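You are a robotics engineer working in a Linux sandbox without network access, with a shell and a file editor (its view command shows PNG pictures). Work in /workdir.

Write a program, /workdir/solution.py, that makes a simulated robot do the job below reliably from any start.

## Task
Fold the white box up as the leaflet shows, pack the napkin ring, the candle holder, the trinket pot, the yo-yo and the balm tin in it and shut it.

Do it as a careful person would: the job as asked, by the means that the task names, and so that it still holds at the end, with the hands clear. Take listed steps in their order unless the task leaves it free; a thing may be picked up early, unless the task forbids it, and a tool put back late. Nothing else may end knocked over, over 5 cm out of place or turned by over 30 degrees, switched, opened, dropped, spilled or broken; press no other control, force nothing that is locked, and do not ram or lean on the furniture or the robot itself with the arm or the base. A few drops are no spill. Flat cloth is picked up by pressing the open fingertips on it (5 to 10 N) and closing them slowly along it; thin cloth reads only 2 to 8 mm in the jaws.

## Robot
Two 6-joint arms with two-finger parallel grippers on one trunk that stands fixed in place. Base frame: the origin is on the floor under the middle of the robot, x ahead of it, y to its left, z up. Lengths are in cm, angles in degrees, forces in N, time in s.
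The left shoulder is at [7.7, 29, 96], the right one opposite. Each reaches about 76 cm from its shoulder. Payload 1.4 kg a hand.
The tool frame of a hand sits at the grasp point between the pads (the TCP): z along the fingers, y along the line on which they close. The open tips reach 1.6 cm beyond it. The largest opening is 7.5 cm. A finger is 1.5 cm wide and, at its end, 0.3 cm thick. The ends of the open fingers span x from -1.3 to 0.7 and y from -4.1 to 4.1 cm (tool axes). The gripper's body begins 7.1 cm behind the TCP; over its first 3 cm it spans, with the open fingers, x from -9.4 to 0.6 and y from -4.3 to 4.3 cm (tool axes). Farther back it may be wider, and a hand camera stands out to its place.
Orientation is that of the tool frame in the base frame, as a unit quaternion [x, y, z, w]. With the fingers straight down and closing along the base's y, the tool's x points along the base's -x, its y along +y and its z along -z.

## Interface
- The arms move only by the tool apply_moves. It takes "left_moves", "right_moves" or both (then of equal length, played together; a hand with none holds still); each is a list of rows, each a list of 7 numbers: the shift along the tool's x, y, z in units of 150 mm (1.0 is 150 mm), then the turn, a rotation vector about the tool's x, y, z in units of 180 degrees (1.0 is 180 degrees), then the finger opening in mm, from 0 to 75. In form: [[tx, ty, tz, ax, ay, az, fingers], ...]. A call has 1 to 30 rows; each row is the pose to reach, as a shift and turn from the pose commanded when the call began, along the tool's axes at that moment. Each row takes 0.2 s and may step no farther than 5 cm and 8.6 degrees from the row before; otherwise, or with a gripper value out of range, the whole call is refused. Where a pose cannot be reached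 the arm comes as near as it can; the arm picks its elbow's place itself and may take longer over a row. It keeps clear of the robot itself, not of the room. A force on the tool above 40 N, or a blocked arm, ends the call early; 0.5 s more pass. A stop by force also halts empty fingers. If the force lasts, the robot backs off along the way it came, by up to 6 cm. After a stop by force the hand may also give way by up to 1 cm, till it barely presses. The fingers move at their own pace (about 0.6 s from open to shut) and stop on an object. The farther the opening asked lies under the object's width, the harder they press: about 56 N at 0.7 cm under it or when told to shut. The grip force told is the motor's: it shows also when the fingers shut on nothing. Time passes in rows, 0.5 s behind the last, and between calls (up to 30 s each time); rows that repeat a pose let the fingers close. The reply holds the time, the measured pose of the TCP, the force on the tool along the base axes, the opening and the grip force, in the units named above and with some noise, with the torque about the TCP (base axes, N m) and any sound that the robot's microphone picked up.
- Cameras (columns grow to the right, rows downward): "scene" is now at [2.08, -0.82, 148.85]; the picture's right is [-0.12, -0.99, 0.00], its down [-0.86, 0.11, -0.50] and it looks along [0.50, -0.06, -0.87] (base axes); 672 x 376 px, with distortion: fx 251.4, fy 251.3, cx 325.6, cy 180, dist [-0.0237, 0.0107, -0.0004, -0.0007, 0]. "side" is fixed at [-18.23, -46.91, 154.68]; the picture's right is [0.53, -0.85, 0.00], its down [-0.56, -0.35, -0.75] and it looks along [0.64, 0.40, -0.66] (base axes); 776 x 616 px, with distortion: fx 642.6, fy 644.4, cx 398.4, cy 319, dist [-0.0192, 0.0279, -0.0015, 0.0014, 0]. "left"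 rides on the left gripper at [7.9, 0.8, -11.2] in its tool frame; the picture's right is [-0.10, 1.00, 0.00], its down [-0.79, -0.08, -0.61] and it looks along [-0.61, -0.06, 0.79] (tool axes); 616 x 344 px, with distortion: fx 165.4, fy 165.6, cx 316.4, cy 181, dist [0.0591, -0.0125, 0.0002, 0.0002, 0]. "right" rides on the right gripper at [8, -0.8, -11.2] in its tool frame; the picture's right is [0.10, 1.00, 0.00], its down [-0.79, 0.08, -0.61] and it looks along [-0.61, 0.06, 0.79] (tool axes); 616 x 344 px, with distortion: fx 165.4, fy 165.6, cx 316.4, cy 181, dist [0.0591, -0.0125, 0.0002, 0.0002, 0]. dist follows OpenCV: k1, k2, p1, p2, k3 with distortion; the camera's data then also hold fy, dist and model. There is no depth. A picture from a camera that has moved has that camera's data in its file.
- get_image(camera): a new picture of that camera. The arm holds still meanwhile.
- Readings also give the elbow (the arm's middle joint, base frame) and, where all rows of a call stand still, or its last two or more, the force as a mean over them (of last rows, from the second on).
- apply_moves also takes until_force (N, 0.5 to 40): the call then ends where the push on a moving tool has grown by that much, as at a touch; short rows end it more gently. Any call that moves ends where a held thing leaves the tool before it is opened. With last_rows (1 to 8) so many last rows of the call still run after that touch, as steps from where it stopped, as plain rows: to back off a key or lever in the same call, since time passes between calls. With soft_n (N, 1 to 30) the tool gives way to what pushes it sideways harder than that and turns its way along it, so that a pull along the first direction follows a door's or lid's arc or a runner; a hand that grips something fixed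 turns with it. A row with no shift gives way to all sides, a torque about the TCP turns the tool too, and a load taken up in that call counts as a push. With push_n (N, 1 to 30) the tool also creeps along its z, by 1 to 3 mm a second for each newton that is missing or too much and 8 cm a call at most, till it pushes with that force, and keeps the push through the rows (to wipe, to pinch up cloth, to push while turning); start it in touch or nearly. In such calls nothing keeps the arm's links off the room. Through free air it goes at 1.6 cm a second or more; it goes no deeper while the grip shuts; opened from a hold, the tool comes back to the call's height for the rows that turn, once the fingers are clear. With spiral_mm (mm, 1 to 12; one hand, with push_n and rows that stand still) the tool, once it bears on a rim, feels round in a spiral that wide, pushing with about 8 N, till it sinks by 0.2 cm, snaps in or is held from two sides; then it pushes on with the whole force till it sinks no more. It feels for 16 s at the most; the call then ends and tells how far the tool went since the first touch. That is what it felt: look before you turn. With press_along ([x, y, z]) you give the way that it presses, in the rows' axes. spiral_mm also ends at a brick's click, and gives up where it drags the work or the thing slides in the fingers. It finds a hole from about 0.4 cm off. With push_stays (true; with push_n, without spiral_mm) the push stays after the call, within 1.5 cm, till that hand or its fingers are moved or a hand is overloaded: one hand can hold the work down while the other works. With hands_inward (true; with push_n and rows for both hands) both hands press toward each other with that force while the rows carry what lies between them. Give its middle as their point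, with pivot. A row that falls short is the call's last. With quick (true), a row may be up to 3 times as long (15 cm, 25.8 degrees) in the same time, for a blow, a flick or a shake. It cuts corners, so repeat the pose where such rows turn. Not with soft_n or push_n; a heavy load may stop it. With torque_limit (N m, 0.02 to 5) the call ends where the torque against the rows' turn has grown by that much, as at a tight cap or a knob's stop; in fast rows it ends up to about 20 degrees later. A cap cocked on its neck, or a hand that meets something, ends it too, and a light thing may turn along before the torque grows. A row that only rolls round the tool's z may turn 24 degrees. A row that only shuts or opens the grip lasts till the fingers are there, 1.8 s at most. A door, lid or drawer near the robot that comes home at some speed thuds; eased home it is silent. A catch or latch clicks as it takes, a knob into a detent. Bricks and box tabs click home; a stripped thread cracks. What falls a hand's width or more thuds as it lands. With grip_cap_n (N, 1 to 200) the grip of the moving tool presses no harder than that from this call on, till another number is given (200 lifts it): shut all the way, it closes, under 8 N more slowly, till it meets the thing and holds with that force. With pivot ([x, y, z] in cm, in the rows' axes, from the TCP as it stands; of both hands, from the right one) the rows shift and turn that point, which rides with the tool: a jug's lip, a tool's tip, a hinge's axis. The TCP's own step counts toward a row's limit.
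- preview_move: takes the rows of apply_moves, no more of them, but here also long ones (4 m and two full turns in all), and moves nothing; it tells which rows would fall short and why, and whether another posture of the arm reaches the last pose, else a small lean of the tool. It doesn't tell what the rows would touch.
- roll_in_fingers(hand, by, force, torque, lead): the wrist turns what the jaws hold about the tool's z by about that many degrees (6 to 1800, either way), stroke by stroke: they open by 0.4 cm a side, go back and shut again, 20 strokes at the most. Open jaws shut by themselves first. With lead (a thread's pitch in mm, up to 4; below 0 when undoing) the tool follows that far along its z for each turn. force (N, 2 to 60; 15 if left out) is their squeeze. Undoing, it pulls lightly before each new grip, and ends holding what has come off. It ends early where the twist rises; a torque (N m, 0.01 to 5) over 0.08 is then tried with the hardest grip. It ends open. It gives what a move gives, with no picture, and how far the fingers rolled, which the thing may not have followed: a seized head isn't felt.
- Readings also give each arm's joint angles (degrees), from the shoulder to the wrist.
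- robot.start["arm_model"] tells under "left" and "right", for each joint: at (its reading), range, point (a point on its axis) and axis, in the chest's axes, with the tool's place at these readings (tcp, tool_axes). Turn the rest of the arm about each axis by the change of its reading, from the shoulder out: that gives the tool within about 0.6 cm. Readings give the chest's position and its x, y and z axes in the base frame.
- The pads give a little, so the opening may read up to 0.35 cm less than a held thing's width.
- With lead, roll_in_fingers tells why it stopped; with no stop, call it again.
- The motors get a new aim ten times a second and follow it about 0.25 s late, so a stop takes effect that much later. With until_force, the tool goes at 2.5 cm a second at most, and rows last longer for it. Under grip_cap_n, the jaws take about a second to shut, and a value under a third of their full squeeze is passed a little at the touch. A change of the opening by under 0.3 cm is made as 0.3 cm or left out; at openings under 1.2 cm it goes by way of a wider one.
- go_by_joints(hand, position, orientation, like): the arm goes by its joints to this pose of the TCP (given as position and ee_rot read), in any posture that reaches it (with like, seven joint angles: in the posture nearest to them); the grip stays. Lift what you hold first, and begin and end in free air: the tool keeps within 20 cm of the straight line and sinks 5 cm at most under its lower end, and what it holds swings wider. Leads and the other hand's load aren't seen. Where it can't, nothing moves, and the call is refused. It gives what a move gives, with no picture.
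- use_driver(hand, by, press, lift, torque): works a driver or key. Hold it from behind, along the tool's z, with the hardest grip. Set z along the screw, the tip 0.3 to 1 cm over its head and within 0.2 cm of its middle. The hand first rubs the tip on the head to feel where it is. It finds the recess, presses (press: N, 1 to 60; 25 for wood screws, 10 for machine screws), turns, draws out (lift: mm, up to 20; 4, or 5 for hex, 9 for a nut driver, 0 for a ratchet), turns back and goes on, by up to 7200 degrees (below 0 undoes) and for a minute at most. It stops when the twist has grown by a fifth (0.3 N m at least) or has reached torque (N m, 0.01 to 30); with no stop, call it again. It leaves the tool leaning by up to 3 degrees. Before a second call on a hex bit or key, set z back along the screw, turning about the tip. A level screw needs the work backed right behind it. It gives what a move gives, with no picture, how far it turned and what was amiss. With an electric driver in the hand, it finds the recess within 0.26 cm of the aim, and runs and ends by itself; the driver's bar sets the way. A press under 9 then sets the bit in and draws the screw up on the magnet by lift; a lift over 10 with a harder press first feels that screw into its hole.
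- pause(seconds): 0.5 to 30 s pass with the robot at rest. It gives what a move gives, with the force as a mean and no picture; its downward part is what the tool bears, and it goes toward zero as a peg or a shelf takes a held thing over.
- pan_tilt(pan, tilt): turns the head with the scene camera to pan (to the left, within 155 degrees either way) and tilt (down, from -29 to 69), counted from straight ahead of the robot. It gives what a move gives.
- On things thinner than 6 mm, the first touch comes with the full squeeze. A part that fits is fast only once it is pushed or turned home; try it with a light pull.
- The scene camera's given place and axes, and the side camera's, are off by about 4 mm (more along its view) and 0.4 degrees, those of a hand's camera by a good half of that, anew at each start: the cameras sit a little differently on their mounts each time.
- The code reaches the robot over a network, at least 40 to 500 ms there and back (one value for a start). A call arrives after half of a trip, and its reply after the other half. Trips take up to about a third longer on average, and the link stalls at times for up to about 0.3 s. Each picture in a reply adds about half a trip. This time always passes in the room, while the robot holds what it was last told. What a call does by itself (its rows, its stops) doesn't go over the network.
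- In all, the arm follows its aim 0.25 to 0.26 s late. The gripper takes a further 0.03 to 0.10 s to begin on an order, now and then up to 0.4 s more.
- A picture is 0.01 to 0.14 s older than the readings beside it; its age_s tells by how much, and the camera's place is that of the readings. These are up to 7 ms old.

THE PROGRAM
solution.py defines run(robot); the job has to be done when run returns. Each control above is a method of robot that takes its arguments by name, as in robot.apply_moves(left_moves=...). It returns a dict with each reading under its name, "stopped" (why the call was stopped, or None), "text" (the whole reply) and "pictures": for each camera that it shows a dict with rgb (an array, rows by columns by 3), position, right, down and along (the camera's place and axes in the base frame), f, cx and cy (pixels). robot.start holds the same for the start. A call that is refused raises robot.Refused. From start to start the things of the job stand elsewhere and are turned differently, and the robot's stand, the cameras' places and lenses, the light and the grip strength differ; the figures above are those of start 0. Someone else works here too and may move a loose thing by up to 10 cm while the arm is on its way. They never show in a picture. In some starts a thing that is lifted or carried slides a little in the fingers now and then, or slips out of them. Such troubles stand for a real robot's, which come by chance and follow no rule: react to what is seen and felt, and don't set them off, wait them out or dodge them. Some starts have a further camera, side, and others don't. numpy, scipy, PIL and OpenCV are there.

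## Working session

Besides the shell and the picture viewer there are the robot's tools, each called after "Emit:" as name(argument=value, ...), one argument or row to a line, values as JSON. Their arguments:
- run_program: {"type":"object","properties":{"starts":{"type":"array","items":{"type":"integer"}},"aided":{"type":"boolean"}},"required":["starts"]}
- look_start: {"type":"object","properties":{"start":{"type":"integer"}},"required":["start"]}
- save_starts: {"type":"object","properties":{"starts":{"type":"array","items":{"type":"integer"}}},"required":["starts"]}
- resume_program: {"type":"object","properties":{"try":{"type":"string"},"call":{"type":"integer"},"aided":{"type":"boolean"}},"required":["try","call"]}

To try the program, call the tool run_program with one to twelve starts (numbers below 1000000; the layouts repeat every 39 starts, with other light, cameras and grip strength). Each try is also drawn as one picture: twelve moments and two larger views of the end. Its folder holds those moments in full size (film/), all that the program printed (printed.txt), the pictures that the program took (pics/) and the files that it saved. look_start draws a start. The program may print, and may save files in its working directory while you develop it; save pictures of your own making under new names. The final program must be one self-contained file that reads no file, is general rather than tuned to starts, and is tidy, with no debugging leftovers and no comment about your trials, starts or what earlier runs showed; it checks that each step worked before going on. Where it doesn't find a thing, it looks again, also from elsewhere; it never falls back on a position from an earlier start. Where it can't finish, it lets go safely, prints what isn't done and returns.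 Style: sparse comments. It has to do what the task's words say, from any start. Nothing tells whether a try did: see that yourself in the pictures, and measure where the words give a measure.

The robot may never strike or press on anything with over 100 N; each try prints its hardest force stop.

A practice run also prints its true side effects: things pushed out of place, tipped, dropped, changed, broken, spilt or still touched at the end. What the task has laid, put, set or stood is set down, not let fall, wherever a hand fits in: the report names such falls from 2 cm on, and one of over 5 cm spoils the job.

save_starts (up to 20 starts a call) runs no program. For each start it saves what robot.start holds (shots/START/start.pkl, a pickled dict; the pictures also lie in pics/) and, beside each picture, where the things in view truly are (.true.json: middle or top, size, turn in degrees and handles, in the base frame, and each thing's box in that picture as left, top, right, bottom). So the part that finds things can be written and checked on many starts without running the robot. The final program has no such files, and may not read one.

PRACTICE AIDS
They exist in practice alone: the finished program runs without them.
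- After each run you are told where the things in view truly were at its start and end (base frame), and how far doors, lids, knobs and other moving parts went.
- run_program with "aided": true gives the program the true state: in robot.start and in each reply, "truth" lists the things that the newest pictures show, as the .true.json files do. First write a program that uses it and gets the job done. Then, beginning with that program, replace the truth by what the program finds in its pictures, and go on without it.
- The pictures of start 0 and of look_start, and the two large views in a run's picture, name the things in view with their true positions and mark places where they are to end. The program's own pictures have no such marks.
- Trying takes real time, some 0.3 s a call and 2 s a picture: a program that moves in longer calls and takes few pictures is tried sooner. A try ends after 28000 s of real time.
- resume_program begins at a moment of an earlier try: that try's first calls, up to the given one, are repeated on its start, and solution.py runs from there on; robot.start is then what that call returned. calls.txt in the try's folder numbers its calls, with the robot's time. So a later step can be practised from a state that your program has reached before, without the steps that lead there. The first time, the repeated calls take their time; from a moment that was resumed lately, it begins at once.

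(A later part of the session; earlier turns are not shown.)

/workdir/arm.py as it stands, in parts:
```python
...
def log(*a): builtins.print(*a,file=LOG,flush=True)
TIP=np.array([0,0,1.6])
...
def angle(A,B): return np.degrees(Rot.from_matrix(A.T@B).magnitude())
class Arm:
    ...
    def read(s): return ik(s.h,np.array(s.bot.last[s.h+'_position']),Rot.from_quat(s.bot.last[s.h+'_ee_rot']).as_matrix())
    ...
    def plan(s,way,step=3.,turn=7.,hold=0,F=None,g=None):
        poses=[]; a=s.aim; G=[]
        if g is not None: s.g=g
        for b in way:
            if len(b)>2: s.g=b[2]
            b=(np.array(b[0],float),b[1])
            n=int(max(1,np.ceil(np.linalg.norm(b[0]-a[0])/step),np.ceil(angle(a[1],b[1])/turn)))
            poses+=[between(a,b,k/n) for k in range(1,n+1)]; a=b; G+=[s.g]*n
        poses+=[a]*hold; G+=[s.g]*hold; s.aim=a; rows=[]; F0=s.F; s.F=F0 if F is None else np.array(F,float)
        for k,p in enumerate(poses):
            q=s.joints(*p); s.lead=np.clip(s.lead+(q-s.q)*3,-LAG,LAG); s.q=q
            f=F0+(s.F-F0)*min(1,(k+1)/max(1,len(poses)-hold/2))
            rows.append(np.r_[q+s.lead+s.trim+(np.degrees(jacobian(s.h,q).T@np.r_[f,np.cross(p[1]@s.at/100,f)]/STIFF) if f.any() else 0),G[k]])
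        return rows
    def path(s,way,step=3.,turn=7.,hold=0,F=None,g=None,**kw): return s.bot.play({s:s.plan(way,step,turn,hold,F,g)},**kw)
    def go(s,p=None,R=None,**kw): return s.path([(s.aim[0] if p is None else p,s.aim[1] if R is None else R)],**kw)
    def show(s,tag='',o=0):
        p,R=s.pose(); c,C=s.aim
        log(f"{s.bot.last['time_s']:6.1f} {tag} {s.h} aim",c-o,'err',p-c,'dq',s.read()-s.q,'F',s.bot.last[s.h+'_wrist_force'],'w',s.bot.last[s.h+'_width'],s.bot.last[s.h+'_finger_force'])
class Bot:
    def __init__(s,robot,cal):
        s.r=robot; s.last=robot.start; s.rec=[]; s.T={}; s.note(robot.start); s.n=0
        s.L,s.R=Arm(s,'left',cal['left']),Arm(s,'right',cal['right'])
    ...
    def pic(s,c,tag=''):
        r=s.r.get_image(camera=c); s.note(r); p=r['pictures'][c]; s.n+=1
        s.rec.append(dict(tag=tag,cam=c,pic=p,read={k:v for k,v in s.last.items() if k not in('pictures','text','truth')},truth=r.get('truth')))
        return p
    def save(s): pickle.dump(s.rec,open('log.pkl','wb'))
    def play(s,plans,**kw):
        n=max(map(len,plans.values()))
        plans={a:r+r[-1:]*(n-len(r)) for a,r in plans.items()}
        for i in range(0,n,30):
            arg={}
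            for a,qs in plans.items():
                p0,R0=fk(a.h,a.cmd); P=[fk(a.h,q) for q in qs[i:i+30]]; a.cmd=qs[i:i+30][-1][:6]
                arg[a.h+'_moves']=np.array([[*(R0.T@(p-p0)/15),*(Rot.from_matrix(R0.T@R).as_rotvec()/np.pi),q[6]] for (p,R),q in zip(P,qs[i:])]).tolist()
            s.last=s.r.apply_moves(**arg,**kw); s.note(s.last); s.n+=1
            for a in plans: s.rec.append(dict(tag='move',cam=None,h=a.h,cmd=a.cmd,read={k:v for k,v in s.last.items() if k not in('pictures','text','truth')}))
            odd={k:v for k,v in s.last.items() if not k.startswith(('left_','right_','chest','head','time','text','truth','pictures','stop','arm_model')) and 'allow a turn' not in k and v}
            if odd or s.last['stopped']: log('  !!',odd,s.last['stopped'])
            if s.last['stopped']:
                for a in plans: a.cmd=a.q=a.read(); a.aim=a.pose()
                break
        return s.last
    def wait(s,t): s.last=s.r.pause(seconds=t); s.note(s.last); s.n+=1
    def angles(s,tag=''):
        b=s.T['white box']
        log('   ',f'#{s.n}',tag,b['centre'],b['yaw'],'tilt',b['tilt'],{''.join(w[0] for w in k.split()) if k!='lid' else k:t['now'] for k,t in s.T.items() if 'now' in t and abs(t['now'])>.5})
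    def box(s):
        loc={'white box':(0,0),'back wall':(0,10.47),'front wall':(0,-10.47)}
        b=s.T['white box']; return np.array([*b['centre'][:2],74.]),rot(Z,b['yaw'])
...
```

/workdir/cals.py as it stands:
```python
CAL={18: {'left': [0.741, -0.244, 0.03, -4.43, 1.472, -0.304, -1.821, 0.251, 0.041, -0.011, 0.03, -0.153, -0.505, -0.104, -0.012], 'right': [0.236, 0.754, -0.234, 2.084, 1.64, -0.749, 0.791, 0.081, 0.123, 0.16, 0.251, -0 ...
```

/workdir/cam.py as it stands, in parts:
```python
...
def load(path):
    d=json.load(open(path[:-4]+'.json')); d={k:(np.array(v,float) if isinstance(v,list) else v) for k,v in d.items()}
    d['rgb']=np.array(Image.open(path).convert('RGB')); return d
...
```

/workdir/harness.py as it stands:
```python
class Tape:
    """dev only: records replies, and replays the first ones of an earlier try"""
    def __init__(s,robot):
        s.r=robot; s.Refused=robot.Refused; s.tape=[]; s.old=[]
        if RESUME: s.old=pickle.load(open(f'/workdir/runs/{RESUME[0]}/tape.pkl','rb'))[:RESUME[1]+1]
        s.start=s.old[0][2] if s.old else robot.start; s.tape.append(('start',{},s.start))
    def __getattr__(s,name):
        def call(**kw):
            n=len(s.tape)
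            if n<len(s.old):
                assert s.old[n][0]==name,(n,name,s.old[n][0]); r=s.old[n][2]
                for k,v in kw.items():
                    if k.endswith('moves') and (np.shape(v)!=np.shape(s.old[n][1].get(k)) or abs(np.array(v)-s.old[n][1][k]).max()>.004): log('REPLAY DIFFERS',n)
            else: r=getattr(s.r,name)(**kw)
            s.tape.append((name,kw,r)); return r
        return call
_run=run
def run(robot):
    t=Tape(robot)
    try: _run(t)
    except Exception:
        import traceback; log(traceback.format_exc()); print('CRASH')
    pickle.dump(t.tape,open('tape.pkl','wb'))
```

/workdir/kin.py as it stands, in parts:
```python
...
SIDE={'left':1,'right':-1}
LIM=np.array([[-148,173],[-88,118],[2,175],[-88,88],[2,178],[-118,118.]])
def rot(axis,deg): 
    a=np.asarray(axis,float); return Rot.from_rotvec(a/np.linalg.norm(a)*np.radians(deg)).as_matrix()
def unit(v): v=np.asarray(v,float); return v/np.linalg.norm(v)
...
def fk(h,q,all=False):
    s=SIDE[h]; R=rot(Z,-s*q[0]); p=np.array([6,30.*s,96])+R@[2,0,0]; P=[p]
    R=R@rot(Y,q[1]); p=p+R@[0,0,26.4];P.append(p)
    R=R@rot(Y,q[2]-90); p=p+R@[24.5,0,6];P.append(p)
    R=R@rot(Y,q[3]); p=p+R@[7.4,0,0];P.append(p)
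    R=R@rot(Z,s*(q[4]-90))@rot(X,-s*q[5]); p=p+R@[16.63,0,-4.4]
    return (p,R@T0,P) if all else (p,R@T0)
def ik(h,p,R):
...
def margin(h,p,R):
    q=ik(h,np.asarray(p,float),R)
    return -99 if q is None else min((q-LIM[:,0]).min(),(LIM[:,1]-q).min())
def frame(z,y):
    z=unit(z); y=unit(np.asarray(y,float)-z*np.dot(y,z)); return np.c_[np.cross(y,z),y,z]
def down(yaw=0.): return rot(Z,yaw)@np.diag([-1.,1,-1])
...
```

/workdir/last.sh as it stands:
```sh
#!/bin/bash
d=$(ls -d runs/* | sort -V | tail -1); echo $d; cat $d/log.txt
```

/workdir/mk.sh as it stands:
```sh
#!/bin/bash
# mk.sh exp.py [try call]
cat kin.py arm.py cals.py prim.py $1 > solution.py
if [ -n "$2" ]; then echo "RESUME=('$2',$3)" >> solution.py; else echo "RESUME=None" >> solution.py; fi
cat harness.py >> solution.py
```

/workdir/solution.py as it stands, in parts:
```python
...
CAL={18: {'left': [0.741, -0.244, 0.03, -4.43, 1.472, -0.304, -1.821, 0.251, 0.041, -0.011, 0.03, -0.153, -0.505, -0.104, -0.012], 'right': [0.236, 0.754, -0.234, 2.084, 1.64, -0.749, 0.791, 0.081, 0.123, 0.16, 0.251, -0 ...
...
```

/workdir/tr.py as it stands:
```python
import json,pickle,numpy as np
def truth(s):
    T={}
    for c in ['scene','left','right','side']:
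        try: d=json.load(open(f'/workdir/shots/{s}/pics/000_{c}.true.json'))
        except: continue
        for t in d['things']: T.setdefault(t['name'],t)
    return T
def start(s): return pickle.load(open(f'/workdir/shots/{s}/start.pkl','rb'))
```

View /workdir/start0/pics/000_side.png

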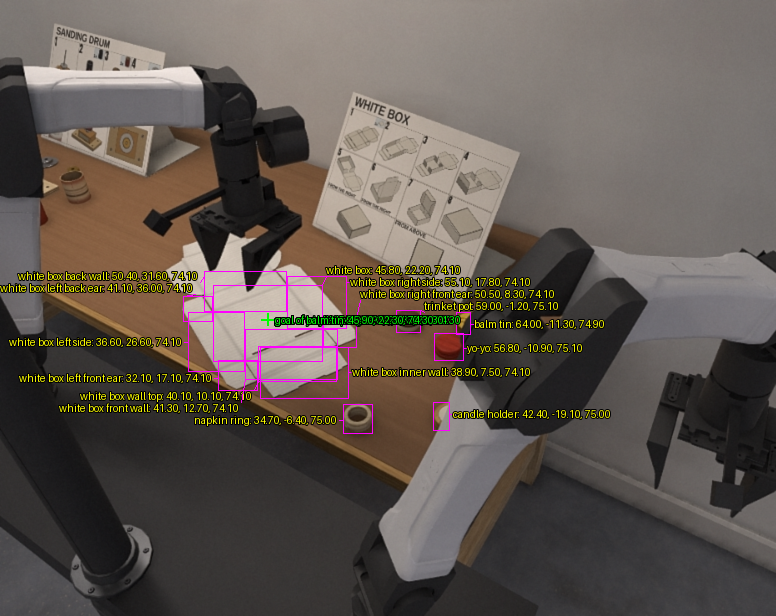

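```bash
cd /workdir
cat > box.py <<'E'
CARD=.3
def whole(half): return half+[(-x,y) for x,y in half[::-1]]
def build_panels():
    P={'floor':(None,(0,0),X,whole([(7.65,-7.9),(7.65,7.9)])),
       'front':('floor',(0,-7.9),-X,whole([(7.75,-13.02),(7.75,-7.9)])),
       'rim':('front',(0,-13.02),-X,whole([(7.4,-13.69),(7.4,-13.02)])),
       'inner':('rim',(0,-13.69),-X,whole([(2.4,-18.75),(2.6,-19.03),(5.75,-19.03),(5.95,-18.75),(7.15,-18.75),(7.4,-13.69)])),
       'back':('floor',(0,7.9),X,whole([(7.65,7.9),(7.65,13.02)])),
       'lid':('back',(0,13.02),X,whole([(7.2,13.02),(7.2,27.8)])),
       'flap':('lid',(0,27.8),X,whole([(6.85,27.8),(5.6,32.05)]))}
    for s,n in((-1,'L'),(1,'R')):
        m=lambda pts:[(s*x,y) for x,y in pts][::s]
        P['side'+n]=('floor',(s*7.65,0),-s*Y,m([(7.65,-7.57),(12.77,-7.57),(12.77,7.57),(7.65,7.57)]))
        P['fear'+n]=('side'+n,(0,-7.57),-X,m([(7.95,-13.65),(11.6,-13.65),(12.6,-11.7),(12.6,-7.57),(7.95,-7.57)]))
        P['bear'+n]=('side'+n,(0,7.57),X,m([(7.95,7.57),(12.6,7.57),(12.6,11.5),(11.6,13.45),(7.95,13.45)]))
        P['wing'+n]=('lid',(s*7.2,0),-s*Y,m([(7.2,13.7),(8.3,14.1),(9.6,15.1),(10.7,16.6),(11.5,18.2),(11.5,25.5),(7.2,27.2)]))
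    return P
PANELS=build_panels()
TRUE={'front':'front wall','rim':'wall top','inner':'inner wall','back':'back wall','lid':'lid','flap':'lid flap','sideL':'left side','sideR':'right side','fearL':'left front ear','fearR':'right front ear','bearL':'left back ear','bearR':'right back ear','wingL':'left lid wing','wingR':'right lid wing'}
class Box:
    def __init__(s,c,yaw): s.c=np.array([c[0],c[1],74.]); s.yaw=yaw; s.a={n:0. for n in PANELS}
    @property
    def B(s): return rot(Z,s.yaw)
    def at(s,x,y,z=0.): return s.c+s.B@[x,y,z]
    def frames(s,**a):
        a={**s.a,**a}; F={}
        for n,(par,p,ax,_) in PANELS.items():
            if par is None: F[n]=(s.B,s.c+Z*CARD/2); continue
            R,t=F[par]; A=rot(ax,a[n]); p=np.array([*p,0.]); F[n]=(R@A,t+R@(p-A@p))
        return F
    def on(s,n,x,y,z=0.,**a):
        R,t=s.frames(**a)[n]; return t+R@[x,y,z]
E
cat > col.py <<'E'
# offline clearance check (dev only)
import numpy as np
from scipy.spatial import cKDTree
exec(open('/workdir/kin.py').read()); exec(open('/workdir/box.py').read())
def grid(*r,k=.7): return np.stack(np.meshgrid(*[np.linspace(a,b,max(2,int(np.ceil((b-a)/k))+1)) for a,b in r]),-1).reshape(-1,len(r))
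def shell(*r,k=1.):
    P=grid(*r,k=k); r=np.array(r); return P[(np.isclose(P,r[:,0])|np.isclose(P,r[:,1])).any(1)]
def finger():
    P=[]
    for h in np.arange(0,8.8,.5):
        t=np.interp(h,[0,2.2,7.1],[.3,.9,2.7]); P+=[[x,y,1.6-h] for x in np.arange(.7,max(-9.1,-.55-1.2*h),-.6) for y in(0,t)]
    return np.array(P)
FING=finger(); BODY=shell((-9.4,.6),(-4.3,4.3),(-10.1,-7.1))
def tube(a,b,r):
    a,b=np.array(a,float),np.array(b,float); d=unit(b-a); u=unit(np.cross(d,[.3,.5,.8])); v=np.cross(d,u)
    return np.array([a+d*t+r*(u*np.cos(f)+v*np.sin(f)) for t in np.arange(0,np.linalg.norm(b-a)+.5,1.5) for f in np.arange(0,6.28,.52)])
MOTOR=tube((-4.4,0,-10),(-4.4,0,-20),3.3)
def hand(h,p,R,w,q):
    s=SIDE[h]; cam=np.r_[shell((-1.5,1.5),(-1.5,1.5),(-1.5,1.5))+[8.4,.8*s,-12],tube((0,0,-14),(8,.8*s,-12.5),.6)]
    F=FING+[0,w/2,0]; P=fk(h,q,True)[2]
    parts={'fing':np.r_[F,F*[1,-1,1]],'body':np.r_[BODY,MOTOR],'cam':cam}
    parts={k:v@R.T+p for k,v in parts.items()}; off=p-fk(h,q)[0]
    parts['arm']=np.r_[tube(P[2],P[3],3.3),tube(P[1],P[2],3.5)]+off
    return parts
def inside(poly,pts):
    poly=np.array(poly); r=np.zeros(len(pts),bool)
    for a,b in zip(poly,np.roll(poly,-1,0)):
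        if a[1]!=b[1]: r^=((a[1]>pts[:,1])!=(b[1]>pts[:,1]))&(pts[:,0]<a[0]+(pts[:,1]-a[1])*(b[0]-a[0])/(b[1]-a[1]))
    return r
PP={}
for n,v in PANELS.items():
    p=np.array(v[3]); g=grid(*zip(p.min(0)+.01,p.max(0)-.01),k=.5); g=g[inside(p,g)]; PP[n]=np.c_[g,0*g[:,0]]
def check(H,box,ignore,out,moving):
    def note(k,d,what): 
        if d<out.get(k,(9,))[0]: out[k]=(round(float(d),1),what)
    A={h:np.concatenate(list(H[h].values())) for h in H}
    if np.linalg.norm(H['left']['fing'][0]-H['right']['fing'][0])<45:
        t=cKDTree(A['right'])
        for k,P in H['left'].items(): note('hands',t.query(P,distance_upper_bound=9)[0].min(),'L'+k)
    F=box.frames(); T={n:cKDTree(PP[n]@F[n][0].T+F[n][1]) for n in PANELS if n not in ignore and abs(F[n][0][2,2])<.99 or n not in ignore and (PP[n][0]@F[n][0].T+F[n][1])[2]>75}
    for h in moving:
        for k,P in H[h].items():
            d=np.maximum(0,np.c_[P[:,0]-17.3,abs(P[:,1])-45.5,abs(P[:,2]-86.5)-3]); note('plat',np.linalg.norm(d,axis=1).min(),h[0]+k)
            if k!='fing': note('table',P[:,2].min()-74,h[0]+k)
            for n,t in T.items(): note('box',t.query(P,distance_upper_bound=4)[0].min()-.15,h[0]+k+'/'+n)
E
cat > dry.py <<'E'
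import sys,pickle,os,copy,numpy as np
from scipy.spatial.transform import Rotation as Rot
import tr,col
s=int(sys.argv[1]); src=open('solution.py').read(); ONLY=sys.argv[2] if len(sys.argv)>2 else None
OUT={}
class Fake:
    class Refused(Exception): pass
    def __init__(f):
        f.start=tr.start(s); f.start['truth']=list(tr.truth(s).values())
        f.now=dict(f.start); f.now.pop('truth',0); f.pics=tr.start(s)['pictures']
    def apply_moves(f,**kw):
        r=dict(f.now); r['stopped']=None; b=G['BOT']; P={}
        for h in('left','right'):
            rows=kw.get(h+'_moves'); R=Rot.from_quat(r[h+'_ee_rot']); p=np.array(r[h+'_position'])
            if not rows: P[h]=None; continue
            assert len(rows)<=30
            A=np.array([[0]*7]+rows); assert np.linalg.norm(np.diff(A[:,:3],axis=0),axis=1).max()*15<=5,'step'
            Q=Rot.from_rotvec(A[:,3:6]*np.pi); assert np.degrees((Q[:-1].inv()*Q[1:]).magnitude()).max()<=8.6,'turn'
            P[h]=[(p+R.apply(a[:3]*15),(R*q).as_matrix(),a[6]/10) for a,q in zip(A[1:],Q[1:])]
            r[h+'_position']=list(P[h][-1][0]); r[h+'_ee_rot']=list((R*Q[-1]).as_quat()); r[h+'_width']=A[-1,6]/10; n=len(rows)
        if ONLY is not None and b.tag.startswith(tuple(ONLY.split(','))):
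            o=OUT.setdefault(b.tag,{})
            for i in range(n-1,-1,-2):
                H={}
                for a in(b.L,b.R):
                    p,R,w=P[a.h][i] if P[a.h] else (np.array(r[a.h+'_position']),Rot.from_quat(r[a.h+'_ee_rot']).as_matrix(),r[a.h+'_width'])
                    q=col.ik(a.h,p,R); m=min((q-col.LIM[:,0]).min(),(col.LIM[:,1]-q).min())
                    if P[a.h] and m<o.get('lim',(99,))[0]: o['lim']=(round(float(m)),a.h[0]+str(np.minimum(q-col.LIM[:,0],col.LIM[:,1]-q).argmin()+1))
                    p,R=col.fk(a.h,q+a.off); H[a.h]=col.hand(a.h,p+a.shift,R,w,q+a.off)
                col.check(H,b.box,b.touch,o,[h for h in P if P[h]])
        r['time_s']+=n*.2+.8; f.now=r; return r
    def get_image(f,camera): return dict(f.now,pictures={camera:f.pics.get(camera)})
    def pause(f,seconds): return f.now
    def pan_tilt(f,**k): return f.now
os.makedirs('/tmp/dry',exist_ok=True); os.chdir('/tmp/dry'); G={'DRY':1}; exec(compile(src,'/workdir/solution.py','exec'),G); G['RESUME']=None; f=Fake(); G['run'](f)
t=open('log.txt').read()
for k,o in OUT.items(): print(f'{k:14}',' '.join(f'{a} {d}({w})' for a,(d,w) in o.items() if d<(12 if a=='lim' else 3)))
print('dry ok, t=',round(f.now['time_s'])) if 'Traceback' not in t else print('\n'.join(l for l in t.splitlines() if '^^' not in l and '~~' not in l and 'def ' not in l)[-1000:])
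E
python3 - <<'E'
import re
s=open('arm.py').read()
s=s.replace("s.note(robot.start); s.n=0","s.note(robot.start); s.n=0; s.tag=''; s.touch=(); globals()['BOT']=s; t=s.T['white box']; s.box=Box(t['centre'],t['yaw'])")
i=s.index("    def angles(s")
s=s[:i]+'''    def step(s,tag,*touch): s.tag=tag; s.touch=touch; log('==',tag,f'#{s.n}')
    def sync(s,tag='',cam=None,say=True,**dry):
        if cam: s.pic(cam,tag)
        if 'DRY' in globals(): s.box.a.update(dry); return
        t=s.T['white box']; s.box.c[:2]=t['centre'][:2]; s.box.yaw=t['yaw']
        for n,k in TRUE.items(): s.box.a[n]=s.T.get(k,{}).get('now',0)
        if say: log('   ',f'#{s.n}',tag,t['centre'],t['yaw'],'tilt',t['tilt'],' '.join(f'{k}={v:.0f}' for k,v in s.box.a.items() if abs(v)>.5))
    def now(s,n): return s.T.get(TRUE[n],{}).get('now',0)
'''
open('arm.py','w').write(s)
E
sed -i 's/cat kin.py arm.py/cat kin.py box.py arm.py/' mk.sh
cat > prim.py <<'E'
DRYRUN='DRY' in globals()
def lean(az,tilt,spin=0.):
    """fingers pointing toward azimuth az, tilt from vertical; camera on the low side for spin 0"""
    return rot(Z,az)@rot(Y,-tilt)@down(spin)
def drag(b,L,goal,yaw=0,at=(0,0),R0=None,g=70):
    b.step('drag'); bx=b.box; c=bx.at(*at); R0=bx.B@(down(0) if R0 is None else R0); L.at=TIP
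    L.path([(c+Z*8,R0),(c+Z*1.2,R0)],g=g,hold=1); L.path([(c+Z*.3,R0)],step=.4); L.go(F=[0,0,-8],hold=3)
    for k in range(4):
        b.sync(say=False); D=rot(Z,yaw-bx.yaw); d=np.r_[goal,74]-bx.c
        if np.linalg.norm(d)<.4 and angle(D,np.eye(3))<1.5: break
        L.path([(np.r_[goal,74]+D@(L.aim[0]-bx.c),D@L.aim[1])],step=1,turn=3,hold=2)
        if DRYRUN: bx.c[:2]=goal; bx.yaw=yaw
    p,R=L.pose(); L.path([(p,R),(p+Z*8,R)],F=[0,0,0]); b.sync('dragged')
# panel: place along the crease, length, side of the jaws
FOLD={'sideL':((-7.65,0),5.12,-1),'sideR':((7.65,0),5.12,1),'inner':((0,-13.69),5.06,-1),'wingL':((-7.2,20.5),4.3,-1),'wingR':((7.2,20.5),4.3,1),'flap':((0,27.8),4.25,1)}
class Jaws:
    """inner finger stands on the parent panel, d inside the crease; the hand rolls about its tip"""
    def __init__(s,b,A,n,d,flip=None):
        at,s.length,s.flip=FOLD[n]; s.flip=flip or s.flip; s.b,s.A,s.n=b,A,n
        s.out=b.box.B@np.cross(PANELS[n][2],Z); s.ax=np.cross(s.out,Z); s.R0=frame(-Z,s.out*s.flip); s.crease=b.box.at(*at,.3); s.piv=s.crease-s.out*d
    def pose(s,th,w,dz=0):
        A=rot(s.ax,th); return s.piv+Z*dz+A@s.out*w/2,A@s.R0
    def land(s,w,P,seat=-2,up=7,**kw):
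        A=s.A; A.at=TIP; A.path([s.pose(seat,w,up),s.pose(seat,w,1)],g=w*10,hold=2,**kw)
        A.trim=A.trim+.6*(A.q-A.read())*[1,1,1,0,0,0]
        A.path([s.pose(seat,w)],step=.4); A.at=TIP-s.flip*Y*w/2; A.go(F=[0,0,-P],hold=3)
    def line(s,t=''):
        b=s.b; h=s.A.h; w=b.last[h+'_width']; p,R=s.A.pose(); u=R[:,1]*s.flip; i=p-u*w/2; b.sync(say=False); cr=b.box.at(*FOLD[s.n][0])
        log(f"  {t} roll {np.degrees(np.arcsin(u[2])):.0f} > {b.now(s.n)} d {(cr-i)@s.out:.2f} zi {i[2]-74:.2f} w {w} N {b.last[h+'_finger_force']} F {b.last[h+'_wrist_force']}")
    def leave(s,th,up=7,w=7.5):
        A=s.A; A.go(g=w*10,F=[0,0,0],hold=3); A.at=TIP; A.path([s.pose(th*.7,w,2.5),s.pose(0,w,up)]); A.trim*=0
def pry(b,A,n,flip=None):
    b.step('pry '+n,n,'fear'+n[-1],'bear'+n[-1])
    for k in range(3):
        J=Jaws(b,A,n,.3,flip); w=J.length+.3; J.land(w+.7,15,grip_cap_n=10)
        A.path([J.pose(-2,w)],g=0,hold=8); b.pic(A.h); J.line('shut')
        if not DRYRUN: w=b.last[A.h+'_width']
        A.at=TIP-J.flip*Y*w/2
        for th in (8,16,30,45):
            A.path([J.pose(th,w)],turn=2.5,hold=1); J.line(th)
            if b.last[A.h+'_width']<J.length-.8 and not DRYRUN: break
        J.leave(th); b.sync('pried',**{n:22})
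        if b.box.a[n]>14: return
def bend(b,A,n,d,way,P=18,end=None):
    b.step(f'bend{d:.0f} '+n,n,'fear'+n[-1],'bear'+n[-1])
    J=Jaws(b,A,n,d); J.land(7.5,P,0,grip_cap_n=200); J.line('land'); a=np.array([0,7.5,P])
    for e in way:
        e=np.array(e,float); m=int(max(abs(e[0]-a[0])/4,abs(e[1]-a[1])/.4,1)); A.at=TIP-J.flip*Y*e[1]/4
        A.path([(*J.pose(*v[:2]),v[1]*10) for v in np.linspace(a,e,m+1)[1:]],hold=2,F=[0,0,-e[2]]); a=e; J.line(e[:2])
    A.path([(*J.pose(*v),v[1]*10) for v in np.linspace(a[:2],(10,7.5),9)[1:]],F=[0,0,-P*.7]); J.leave(10); b.sync('bent',**{n:end})
def stand(b,A,n):
    pry(b,A,n); l=FOLD[n][1]
    d=7.5-.5-l*np.cos(np.radians(b.box.a[n]))
    bend(b,A,n,d,[(12,6.6,18),(25,4.5,18),(36,2.8,22),(45,1.6,25)],end=72)
    d=l-.3
    bend(b,A,n,d,[(15,6,18),(30,4.2,20),(38,2.6,25),(38,1.6,28),(38,1.2,30)],end=90)
E
cat > e20.py <<'E'
def run(robot):
    b=Bot(robot,CAL[28]); L,R=b.L,b.R
    drag(b,L,(38.5,21))
    L.go(L.aim[0]+Z*2,down(-90))
    stand(b,L,'sideL'); stand(b,L,'sideR')
    b.pic('side'); b.save()
E
./mk.sh e20.py && python3 dry.py 28 '' ; python3 -c "
import tr
for k,t in tr.truth(28).items():
    if not k.startswith('white box '): print(k,t.get('centre'),t.get('yaw'))"
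```

```text
CRASH
drag           
pry sideL      lim 8(l3) plat 2.7(lbody)
, 0.4, -0.5]
  16 roll 15 > -0.0 d -1.54 zi 0.53 w 0.0 N 0.1 F [-0.7, 0.4, -0.5]
  30 roll 27 > -0.0 d -0.54 zi 0.57 w 0.0 N 0.1 F [-0.7, 0.4, -0.5]
UNREACHABLE left [32.59 21.   76.06] [ 18.77  19.36 176.67 -55.2  102.12 104.45]
Traceback (most recent call last):
  File "/workdir/solution.py", line 229, in run
    try: _run(t)
  File "/workdir/solution.py", line 207, in run
    stand(b,L,'sideL'); stand(b,L,'sideR')
  File "/workdir/solution.py", line 198, in stand
    pry(b,A,n); l=FOLD[n][1]
  File "/workdir/solution.py", line 186, in pry
    A.path([J.pose(th,w)],turn=2.5,hold=1); J.line(th)
  File "/workdir/solution.py", line 105, in path
  File "/workdir/solution.py", line 101, in plan
    q=s.joints(*p); s.lead=np.clip(s.lead+(q-s.q)*3,-LAG,LAG); s.q=q
  File "/workdir/solution.py", line 89, in joints
    if q is None or min((q-s.off-LIM[:,0]).min(),(LIM[:,1]-q+s.off).min())<0: log('UNREACHABLE',s.h,p,q); s.bot.save(); raise RuntimeError('unreachable')
RuntimeError: unreachable

white box [40.3, 21.9, 74.1] 8.0
napkin ring [40.8, -13.0, 75.0] -77.0
candle holder [39.6, -25.4, 75.0] 97.0
trinket pot [32.2, -9.9, 75.1] 38.0
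yo-yo [55.7, -17.6, 75.1] -125.0
balm tin [47.3, -5.2, 74.9] -77.0
```

```bash
cd /workdir && sed -i 's/s.out=b.box.B@np.cross(PANELS\[n\]\[2\],Z)/s.out=b.box.B@np.cross(Z,PANELS[n][2])/' prim.py && ./mk.sh e20.py && python3 dry.py 28 ''
```

```text
drag           
pry sideL      lim 11(l4)
bend2 sideL    table 2.1(lbody)
bend5 sideL    table 2.9(lbody)
pry sideR      
bend2 sideR    table 2.2(lbody) box 0.0(lbody/sideL)
bend5 sideR    box -0.1(lbody/sideL)
dry ok, t= 127
```

```bash
cd /workdir && python3 - <<'E'
s=open('arm.py').read()
s=s.replace("if f.any() else 0),G[k]])","if f.any() else 0),G[k],q])")
s=s.replace("            arg={}\n","            arg={}; s.chunk={a.h:qs[i:i+30] for a,qs in plans.items()}\n")
s=s.replace("P=[fk(a.h,q) for q in qs[i:i+30]]","P=[fk(a.h,q[:6]) for q in qs[i:i+30]]")
open('arm.py','w').write(s)
s=open('dry.py').read()
s=s.replace("""                    p,R,w=P[a.h][i] if P[a.h] else (np.array(r[a.h+'_position']),Rot.from_quat(r[a.h+'_ee_rot']).as_matrix(),r[a.h+'_width'])
                    q=col.ik(a.h,p,R); m""","""                    q,w=(b.chunk[a.h][i][7:],b.chunk[a.h][i][6]/10) if P[a.h] else (a.q,a.g/10)
                    m""")
open('dry.py','w').write(s)
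E
./mk.sh e20.py && python3 dry.py 28 ''
```

```text
drag           
pry sideL      lim 11(l4)
bend2 sideL    lim 6(l4)
bend5 sideL    lim 10(l4)
pry sideR      
bend2 sideR    box 2.3(lbody/sideL)
bend5 sideR    box 1.4(lbody/sideL)
dry ok, t= 127
```

Emit:
run_program(
  starts=[28],
  aided=true,
)

```text
start 28: the program ran to its end; ended at 65 s after 37 calls; force stops 1, the hardest at 60 N; side effects: none; picture: runs/019_start28/film.png
truly, at the start (base frame, cm): white box middle [40.3, 21.9, 74.1], turned 8.0 degrees; napkin ring middle [40.8, -13.0, 75.0], turned -77.0 degrees; white box inside top [40.3, 22.1, 74.3], turned 8.0 degrees; candle holder middle [39.6, -25.4, 75.0], turned 97.0 degrees; trinket pot middle [32.2, -9.9, 75.1], turned 38.0 degrees; yo-yo middle [55.7, -17.6, 75.1], turned -125.0 degrees; balm tin middle [47.3, -5.2, 74.9], turned -77.0 degrees; white box left front ear middle [31.6, 10.2, 74.1], turned to -0.0 degrees (shut 90.0, open 0.0); white box left side middle [30.2, 20.6, 74.1], turned to -0.0 degrees (shut 90.0, open 0.0); white box front wall middle [41.7, 11.6, 74.1], turned to -0.0 degrees (shut 90.0, open 0.0); white box wall top middle [42.1, 8.7, 74.1], turned to -0.0 degrees (shut 90.0, open 0.0); white box inner wall middle [42.5, 5.9, 74.1], turned to -0.0 degrees (shut 90.0, open 0.0); white box left back ear middle [28.8, 30.9, 74.1], turned to 0.0 degrees (shut 90.0, open 0.0); white box back wall middle [38.9, 32.3, 74.1], turned to -0.0 degrees (shut 90.0, open 0.0); white box right front ear middle [51.8, 12.9, 74.1], turned to -0.0 degrees (shut 90.0, open 0.0); white box right side middle [50.4, 23.3, 74.1], turned to -0.0 degrees (shut 90.0, open 0.0)
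truly, at the end (base frame, cm): white box middle [42.3, 21.8, 74.1], turned 9.0 degrees; napkin ring middle [40.8, -13.0, 75.0], turned -77.0 degrees; white box inside top [42.3, 22.0, 74.3], turned 9.0 degrees; candle holder middle [39.6, -25.4, 75.0], turned 97.0 degrees; trinket pot middle [32.2, -9.9, 75.1], turned 38.0 degrees; yo-yo middle [55.7, -17.6, 75.1], turned -125.0 degrees; balm tin middle [47.3, -5.2, 74.9], turned -77.0 degrees; white box left side middle [32.5, 20.2, 75.2], turned to 24.5 degrees (shut 90.0, open 0.0); white box left back ear middle [30.8, 30.5, 75.2], turned to 0.0 degrees (shut 90.0, open 0.0); white box left front ear middle [34.2, 9.8, 75.2], turned to 0.0 degrees (shut 90.0, open 0.0); white box back wall middle [40.6, 32.2, 74.2], turned to 0.1 degrees (shut 90.0, open 0.0); white box front wall middle [44.0, 11.5, 74.2], turned to 0.4 degrees (shut 90.0, open 0.0); white box wall top middle [44.5, 8.6, 74.2], turned to -0.0 degrees (shut 90.0, open 0.0); white box inner wall middle [45.0, 5.8, 74.2], turned to -0.0 degrees (shut 90.0, open 0.0); white box right side middle [52.4, 23.5, 74.2], turned to 0.1 degrees (shut 90.0, open 0.0); white box left lid wing middle [29.9, 40.8, 74.2], turned to 0.0 degrees (shut 90.0, open 0.0)
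truly, parts that move: white box left front ear turns from 90 (shut) to 0 (open) degrees: -0 at the start, -0 to -0 on the way, 0 at the end; white box left side turns from 90 (shut) to 0 (open) degrees: -0 at the start, -0 to 49 on the way, 24.5 at the end; white box front wall turns from 90 (shut) to 0 (open) degrees: -0 at the start, -0 to 0.4 on the way, 0.4 at the end; white box wall top turns from 90 (shut) to 0 (open) degrees: -0 at the start, -0 to -0 on the way, -0 at the end; white box inner wall turns from 90 (shut) to 0 (open) degrees: -0 at the start, -0 to -0 on the way, -0 at the end; white box left back ear turns from 90 (shut) to 0 (open) degrees: 0 at the start, 0 to 0.1 on the way, 0 at the end; white box back wall turns from 90 (shut) to 0 (open) degrees: -0 at the start, -0 to 0.1 on the way, 0.1 at the end; white box right front ear turns from 90 (shut) to 0 (open) degrees: -0 at the start, -0 to -0 on the way, 0 at the end
CRASH
```

```bash
cd /workdir && ./last.sh
```

```text
runs/019_start28
== drag #0
    #8 dragged [38.3, 21.0, 74.1] 2.0 tilt 0 
== pry sideL #9
  shut roll -1 > 1.0 d -0.37 zi 0.04 w 4.8 N 9.2 F [-0.5, -2.7, 11.2]
  8 roll 9 > 11.5 d -0.49 zi 0.18 w 4.75 N 6.2 F [-4.2, 1.4, 4.2]
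  16 roll 17 > 2.8 d -0.71 zi 0.25 w 3.72 N 0.0 F [0.7, -1.8, 2.7]
    #18 pried [39.3, 21.3, 74.2] 4.0 tilt 0 sideL=2
  shut roll -1 > 2.9 d -0.22 zi 0.06 w 5.02 N 7.6 F [-0.3, -3.5, 9.6]
  8 roll 10 > 13.2 d -0.37 zi 0.16 w 4.73 N 8.8 F [-3.3, -0.1, 7.1]
  16 roll 18 > 21.2 d -0.35 zi 0.21 w 4.73 N 8.7 F [-4.7, 1.1, 7.4]
  30 roll 31 > 34.3 d -0.51 zi 0.44 w 4.51 N 12.7 F [2.0, -2.9, 7.0]
  45 roll 46 > 49.0 d -0.43 zi 0.66 w 4.44 N 8.3 F [-5.9, 0.9, 7.7]
    #29 pried [39.5, 21.3, 74.1] 4.0 tilt 0 sideL=20
== bend2 sideL #29
  land roll 1 > 20.2 d 1.85 zi 0.01 w 7.48 N 0.0 F [0.3, -0.9, 12.3]
  [12.   6.6] roll 13 > 34.1 d 1.78 zi 0.11 w 6.64 N 0.6 F [-3.8, 0.6, 7.4]
  [25.   4.5] roll 27 > 32.6 d -0.25 zi 0.32 w 4.62 N 4.7 F [-6.0, -0.9, 7.6]
  [36.   2.8] roll 41 > 48.2 d -1.03 zi 1.30 w 3.21 N 20.4 F [3.5, -4.3, 16.8]
  !! {} stopped in row 4 (left hand): the force on the tool passed its limit at 60 N (the readings are from after the stop); the commanded pose is now the measured one
  [45.   1.6] roll 48 > 24.5 d -1.80 zi 1.94 w 3.37 N 0.1 F [-0.3, 0.1, 0.8]
Traceback (most recent call last):
  File "solution.py", line 229, in run
    try: _run(t)
         ~~~~^^^
  File "solution.py", line 207, in run
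    stand(b,L,'sideL'); stand(b,L,'sideR')
    ~~~~~^^^^^^^^^^^^^
  File "solution.py", line 200, in stand
    bend(b,A,n,d,[(12,6.6,18),(25,4.5,18),(36,2.8,22),(45,1.6,25)],end=72)
    ~~~~^^^^^^^^^^^^^^^^^^^^^^^^^^^^^^^^^^^^^^^^^^^^^^^^^^^^^^^^^^^^^^^^^^
  File "solution.py", line 196, in bend
    A.path([(*J.pose(*v),v[1]*10) for v in np.linspace(a[:2],(10,7.5),9)[1:]],F=[0,0,-P*.7]); J.leave(10); b.sync('bent',**{n:end})
    ~~~~~~^^^^^^^^^^^^^^^^^^^^^^^^^^^^^^^^^^^^^^^^^^^^^^^^^^^^^^^^^^^^^^^^^^^^^^^^^^^^^^^^^^
  File "solution.py", line 105, in path
    def path(s,way,step=3.,turn=7.,hold=0,F=None,g=None,**kw): return s.bot.play({s:s.plan(way,step,turn,hold,F,g)},**kw)
                                                                      ~~~~~~~~~~^^^^^^^^^^^^^^^^^^^^^^^^^^^^^^^^^^^^^^^^^
  File "solution.py", line 129, in play
    s.last=s.r.apply_moves(**arg,**kw); s.note(s.last); s.n+=1
           ~~~~~~~~~~~~~~~^^^^^^^^^^^^
  File "solution.py", line 223, in call
    else: r=getattr(s.r,name)(**kw)
            ~~~~~~~~~~~~~~~~~^^^^^^
Refused: row 1 steps farther than a row can; nothing moved
```

```bash
cd /workdir && python3 - <<'E'
s=open('prim.py').read()
i=s.index('def bend(')
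s=s[:i]+'''def hold(b,A,p,R,g=0,P=25,via=()):
    b.step('hold'); A.at=TIP
    A.path([*via,(p+Z*9,R),(p+Z*1.2,R)],g=g,hold=1,grip_cap_n=200); A.path([(p+Z*.3,R)],step=.4); A.go(F=[0,0,-P],hold=3); A.show('holds',b.box.c)
def unhold(b,A,*way):
    b.step('unhold'); p,R=A.aim; A.go(F=[0,0,0],hold=1); A.path([(p+Z*8,R),*way])
def sweep(b,A,n,along,Rof,M=.8,r=4.1,top=168,calls=(50,80,105,130,150,168)):
    b.step('sweep '+n,n,'fear'+n[-1],'bear'+n[-1]); bx=b.box
    at,l,_=FOLD[n]; out=bx.B@np.cross(Z,PANELS[n][2]); cr=bx.at(*at,.15)+np.cross(Z,out)*along; t0=bx.a[n]
    def tip(t):
        c,s=np.cos(np.radians(t)),np.sin(np.radians(t))
        if t<=90: return cr+out*(l*c+np.interp(t,[20,60,90],[.1,.2,.45]))+Z*max(.4,l*s-np.interp(t,[30,90],[1.5,l-r]))
        return cr+out*(r*c+.45*s)+Z*(r*s-.15*c)
    def force(t):
        m=M*min(t-t0,.43*t+5.7); t=np.radians(t); return m/(l if t<1.6 else r)*(Z*np.cos(t)*(t>1.6)-out*np.sin(t))
    p=tip(t0)+out*1.6; A.at=TIP
    A.path([(p+Z*8,Rof(t0)),(p+Z*.8,Rof(t0))],g=0,hold=2,grip_cap_n=200); A.trim=A.trim+.6*(A.q-A.read())*[1,1,1,0,0,0]
    A.path([(p,Rof(t0)),(tip(t0),Rof(t0))],step=.6); a=t0
    for e in calls:
        A.path([(tip(t),Rof(t)) for t in np.linspace(a,e,int((e-a)/6)+2)[1:]],F=force(e),hold=2); a=e; b.sync(say=False)
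        d=A.pose()[0]-A.aim[0]; log(f"  {e} > {bx.a[n]} lag {d@out:.2f} dz {d[2]:.2f} F",force(e),b.last[A.h+'_wrist_force'],bx.c[:2],bx.yaw)
    b.pic('side')
    A.path([(tip(t),Rof(t)) for t in np.arange(a-8,95,-8)]+[(tip(95)+out*.6+Z*4,Rof(95))],F=[0,0,0]); A.trim*=0; b.sync('swept',**{n:90})
'''
open('prim.py','w').write(s)
E
cat > e20.py <<'E'
def run(robot):
    b=Bot(robot,CAL[28]); L,R=b.L,b.R; bx=b.box
    drag(b,L,(38.5,21))
    L.go(L.aim[0]+Z*2,down(-90))
    pry(b,L,'sideL')
    hold(b,R,bx.at(4,-2),bx.B@lean(78,40))
    sweep(b,L,'sideL',0,lambda t:bx.B@rot(Y,-np.interp(t,[30,80],[8,20]))@lean(-90,30))
    L.go(L.aim[0]+[0,8,3]); unhold(b,R,(bx.at(-3,-15,12),R.aim[1]))
    pry(b,L,'sideR'); L.go(L.aim[0]+[0,6,0])
    hold(b,R,bx.at(-3,-2),bx.B@lean(80,38))
    sweep(b,L,'sideR',0,lambda t:bx.B@rot(Y,np.interp(t,[30,80],[3,18]))@lean(-90,30))
    b.pic('side'); b.save()
E
./mk.sh e20.py 019_start28 29 && python3 dry.py 28 ''
```

```text
drag           
pry sideL      lim 11(l4)
hold           box 1.1(rfing/sideL)
sweep sideL    lim 9(l3) plat 0.8(lbody)
unhold         
pry sideR      
sweep sideR    lim 11(l4) hands 1.5(Lbody)
dry ok, t= 115
```

```bash
cd /workdir && sed -i 's/-np.interp(t,\[30,80\],\[8,20\])/-np.interp(t,[30,60,110],[3,6,18])/' e20.py && ./mk.sh e20.py 019_start28 29 && python3 dry.py 28 'sweep'
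```

```text
sweep sideL    lim 11(l6) plat 2.0(lbody) hands 2.6(Lbody)
sweep sideR    lim 11(l4) hands 1.5(Lbody)
dry ok, t= 115
```

Emit:
resume_program(
  try="019_start28",
  call=29,
  aided=true,
)

```text
start 28: the program ran to its end; ended at 133 s after 42 calls; force stops 0; side effects: none; picture: runs/020_start28/film.png
truly, at the start (base frame, cm): white box middle [40.3, 21.9, 74.1], turned 8.0 degrees; napkin ring middle [40.8, -13.0, 75.0], turned -77.0 degrees; white box inside top [40.3, 22.1, 74.3], turned 8.0 degrees; candle holder middle [39.6, -25.4, 75.0], turned 97.0 degrees; trinket pot middle [32.2, -9.9, 75.1], turned 38.0 degrees; yo-yo middle [55.7, -17.6, 75.1], turned -125.0 degrees; balm tin middle [47.3, -5.2, 74.9], turned -77.0 degrees; white box left front ear middle [31.6, 10.2, 74.1], turned to -0.0 degrees (shut 90.0, open 0.0); white box left side middle [30.2, 20.6, 74.1], turned to -0.0 degrees (shut 90.0, open 0.0); white box front wall middle [41.7, 11.6, 74.1], turned to -0.0 degrees (shut 90.0, open 0.0); white box wall top middle [42.1, 8.7, 74.1], turned to -0.0 degrees (shut 90.0, open 0.0); white box inner wall middle [42.5, 5.9, 74.1], turned to -0.0 degrees (shut 90.0, open 0.0); white box left back ear middle [28.8, 30.9, 74.1], turned to 0.0 degrees (shut 90.0, open 0.0); white box back wall middle [38.9, 32.3, 74.1], turned to -0.0 degrees (shut 90.0, open 0.0); white box right front ear middle [51.8, 12.9, 74.1], turned to -0.0 degrees (shut 90.0, open 0.0); white box right side middle [50.4, 23.3, 74.1], turned to -0.0 degrees (shut 90.0, open 0.0)
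truly, at the end (base frame, cm): white box middle [40.0, 21.5, 74.1], turned 5.0 degrees; napkin ring middle [40.8, -13.0, 75.0], turned -77.0 degrees; white box inside top [40.0, 21.7, 74.3], turned 5.0 degrees; candle holder middle [39.6, -25.4, 75.0], turned 97.0 degrees; trinket pot middle [32.2, -9.9, 75.1], turned 38.0 degrees; yo-yo middle [55.7, -17.6, 75.1], turned -125.0 degrees; balm tin middle [47.3, -5.2, 74.9], turned -77.0 degrees; white box right side middle [50.0, 22.4, 75.0], turned to 18.9 degrees (shut 90.0, open 0.0); white box right back ear middle [49.1, 32.8, 75.0], turned to 0.2 degrees (shut 90.0, open 0.0); white box right front ear middle [51.0, 12.0, 75.0], turned to 0.0 degrees (shut 90.0, open 0.0); white box back wall middle [39.1, 32.0, 74.2], turned to 0.0 degrees (shut 90.0, open 0.0); white box left front ear middle [30.9, 10.2, 75.0], turned to -0.0 degrees (shut 90.0, open 0.0); white box front wall middle [41.0, 11.1, 74.2], turned to 0.3 degrees (shut 90.0, open 0.0); white box wall top middle [41.2, 8.2, 74.2], turned to -0.0 degrees (shut 90.0, open 0.0); white box inner wall middle [41.5, 5.4, 74.2], turned to -0.0 degrees (shut 90.0, open 0.0); white box left side middle [30.0, 20.6, 75.0], turned to 19.8 degrees (shut 90.0, open 0.0)
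truly, parts that move: white box left front ear turns from 90 (shut) to 0 (open) degrees: -0 at the start, -0 to -0 on the way, -0 at the end; white box left side turns from 90 (shut) to 0 (open) degrees: -0 at the start, -0 to 49 on the way, 19.8 at the end; white box front wall turns from 90 (shut) to 0 (open) degrees: -0 at the start, -0 to 0.3 on the way, 0.3 at the end; white box wall top turns from 90 (shut) to 0 (open) degrees: -0 at the start, -0 to -0 on the way, -0 at the end; white box inner wall turns from 90 (shut) to 0 (open) degrees: -0 at the start, -0 to -0 on the way, -0 at the end; white box left back ear turns from 90 (shut) to 0 (open) degrees: 0 at the start, 0 to 0.1 on the way, 0.1 at the end; white box back wall turns from 90 (shut) to 0 (open) degrees: -0 at the start, -0 to 0.1 on the way, 0 at the end; white box right front ear turns from 90 (shut) to 0 (open) degrees: -0 at the start, -0 to -0 on the way, 0 at the end
```

```bash
cd /workdir && ./last.sh | tail -n +16
```

```text
  !! {'right hand out of reach, approached as far as the arm can': 'row 8 (row 8: the arm would meet the other arm; short by 1.9 cm and 4.0 degrees)'} None
  58.3 holds right aim [ 4.13 -1.72  0.3 ] err [-10.85 -18.39  13.3 ] dq [ -2.59 -41.07  35.57  27.05  14.58  33.7 ] F [3.5, 2.8, 0.0] w 0.0 40.3
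== sweep sideL #32
  50 > 19.8 lag -0.92 dz 0.30 F [3.25 0.23 0.  ] [-0.4, -0.9, -2.9] [41.1 21.5] 6.0
  80 > 19.8 lag -1.37 dz 0.44 F [6.16 0.43 0.  ] [3.3, 0.7, -2.3] [41.1 21.5] 6.0
  105 > 19.8 lag -1.82 dz 0.71 F [ 9.56  0.67 -2.57] [-0.6, 0.8, 2.6] [41.1 21.5] 6.0
  130 > 19.8 lag -1.46 dz 0.45 F [ 9.19  0.64 -7.73] [-2.0, -0.8, 1.3] [41.1 21.5] 6.0
  150 > 19.8 lag -0.48 dz -0.18 F [  6.83   0.48 -11.86] [-1.3, -0.4, 1.4] [41.1 21.5] 6.0
  168 > 19.8 lag 0.62 dz -0.65 F [  3.15   0.22 -14.88] [-3.2, -0.1, 3.5] [41.1 21.5] 6.0
    #42 swept [41.1, 21.5, 74.1] 6.0 tilt 0 sideL=20
== unhold #43
== pry sideR #45
  shut roll -1 > 1.6 d -0.54 zi -0.02 w 4.58 N 7.7 F [4.2, -1.2, 10.0]
  8 roll 9 > 12.0 d -0.36 zi 0.06 w 4.55 N 7.4 F [4.2, -1.3, 11.6]
  16 roll 17 > 19.4 d -0.31 zi 0.11 w 4.55 N 7.9 F [3.7, -0.5, 11.7]
  30 roll 31 > 33.4 d -0.17 zi 0.22 w 4.55 N 7.5 F [4.9, -0.7, 8.2]
  45 roll 46 > 48.2 d -0.01 zi 0.27 w 4.55 N 8.1 F [1.2, -0.2, 10.2]
    #56 pried [40.8, 21.5, 74.1] 6.0 tilt 0 sideL=20 sideR=20
== hold #57
 111.6 holds right aim [-2.77 -2.3   0.3 ] err [ -9.18 -14.84  14.83] dq [ -0.17 -32.49  15.89  37.22  13.39  37.56] F [4.4, 4.7, 0.9] w 0.0 40.1
== sweep sideR #60
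  50 > 18.9 lag -0.62 dz 0.14 F [-3.24 -0.34  0.  ] [-4.9, 0.0, 0.5] [40.  21.5] 5.0
  80 > 18.9 lag -1.18 dz 0.32 F [-6.14 -0.64  0.  ] [-7.4, -0.1, 0.9] [40.  21.5] 5.0
  105 > 18.9 lag -1.96 dz 0.03 F [-9.53 -1.   -2.57] [6.8, 0.3, -0.9] [40.  21.5] 5.0
  130 > 18.9 lag -2.04 dz -0.32 F [-9.16 -0.96 -7.73] [6.6, 1.1, -2.3] [40.  21.5] 5.0
  150 > 18.9 lag -1.50 dz -0.69 F [ -6.81  -0.72 -11.86] [-0.4, 0.3, -1.9] [40.  21.5] 5.0
  168 > 18.9 lag -0.87 dz -0.67 F [ -3.14  -0.33 -14.88] [-0.8, 0.1, 4.7] [40.  21.5] 5.0
    #70 swept [40.0, 21.5, 74.1] 5.0 tilt 0 sideL=20 sideR=19
```

```bash
cd /workdir && python3 - <<'E'
import pickle,numpy as np
t=pickle.load(open('runs/020_start28/tape.pkl','rb'))
for i in (29,30,31): 
    n,kw,r=t[i]; print(i,n,len(kw.get('right_moves',[])),r['text'][:1100] if i==30 else '',r['right_position'],r['left_position'])
E
```

```text
29 apply_moves 0  [30.24, -14.16, 102.31] [27.91, 19.65, 83.09]
30 apply_moves 18 time_s: 55.4
left_position: [28.24, 19.62, 83.15]
left_ee_rot: [0.696, 0.718, -0.006, 0.02]
left_wrist_force: [3.6, -1.4, -1.0]
left_torque: [-0.05, 0.04, -0.04]
left_width: 7.5
left_finger_force: 0.0
left_joint angles: [32.7, 7.6, 0.0, 132.2, 38.0, 88.8, -55.5]
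left_elbow: [10.59, 27.01, 122.2]
right_position: [36.78, 2.97, 93.07]
right_ee_rot: [-0.358, 0.911, 0.14, 0.152]
right_wrist_force: [-2.5, -2.8, -0.5]
right_torque: [-0.01, 0.04, -0.07]
right_width: 0.0
right_finger_force: 39.4
right_joint angles: [43.8, 29.2, 0.0, 79.8, 48.6, 81.9, 2.4]
right_elbow: [16.69, -19.71, 119.11]
right hand out of reach, approached as far as the arm can: row 8 (row 8: the arm would meet the other arm; short by 1.9 cm and 4.0 degrees)
right joints allow a turn about the tool's z of: [120.0, -10.0]
chest position: [0.01, -0.0, 96.0]
chest axes: [[1.0, 0.0, 0.0], [0.0, 1.0, 0.0], [0.0, 0.0, 1.0]]
head pan, tilt: [-8.4, 61.4] [36.78, 2.97, 93.07] [28.24, 19.62, 83.15]
31 apply_moves 3  [36.56, 2.92, 92.11] [28.24, 19.62, 83.15]
```

```bash
cd /workdir && cat > e21.py <<'E'
def run(robot):
    b=Bot(robot,CAL[28]); rng=np.random.default_rng(0); out=[]
    P0={h:(np.array(robot.start[h+'_position']),Rot.from_quat(robot.start[h+'_ee_rot']).as_matrix()) for h in SIDE}
    def row(h,p,R,g): p0,R0=P0[h]; return [*(R0.T@(p-p0)/15),*(Rot.from_matrix(R0.T@R).as_rotvec()/np.pi),g]
    while len(out)<260:
        pl=np.array([rng.uniform(30,44),rng.uniform(8,22),rng.uniform(77,82)]); RL=lean(rng.uniform(-200,20),rng.uniform(0,50)); RL=RL@rot(Z,rng.uniform(-180,180))
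        RR=lean(rng.uniform(30,150),rng.uniform(0,55),rng.uniform(-110,110)); e=pl+[rng.uniform(-10,10),rng.uniform(-2,2),rng.uniform(-3,3)]
        pr=[e-Y*d for d in np.arange(28,-.1,-1)]; gl,gr=[float(rng.choice([0,0,75])) for _ in 'lr']
        if margin('left',pl,RL)<6 or min(margin('right',p,RR) for p in pr[:24])<6: continue
        try: r=robot.r.preview_move(left_moves=[row('left',pl,RL,gl)]*29,right_moves=[row('right',p,RR,gr) for p in pr])
        except robot.Refused as x: r={'text':'refused '+str(x)}
        out.append((pl,RL,gl,pr,RR,gr,r['text']))
    pickle.dump(out,open('prev.pkl','wb'))
    for o in out[:5]: log(o[-1][:700],'\n')
E
./mk.sh e21.py
```

```text
(no output)
```

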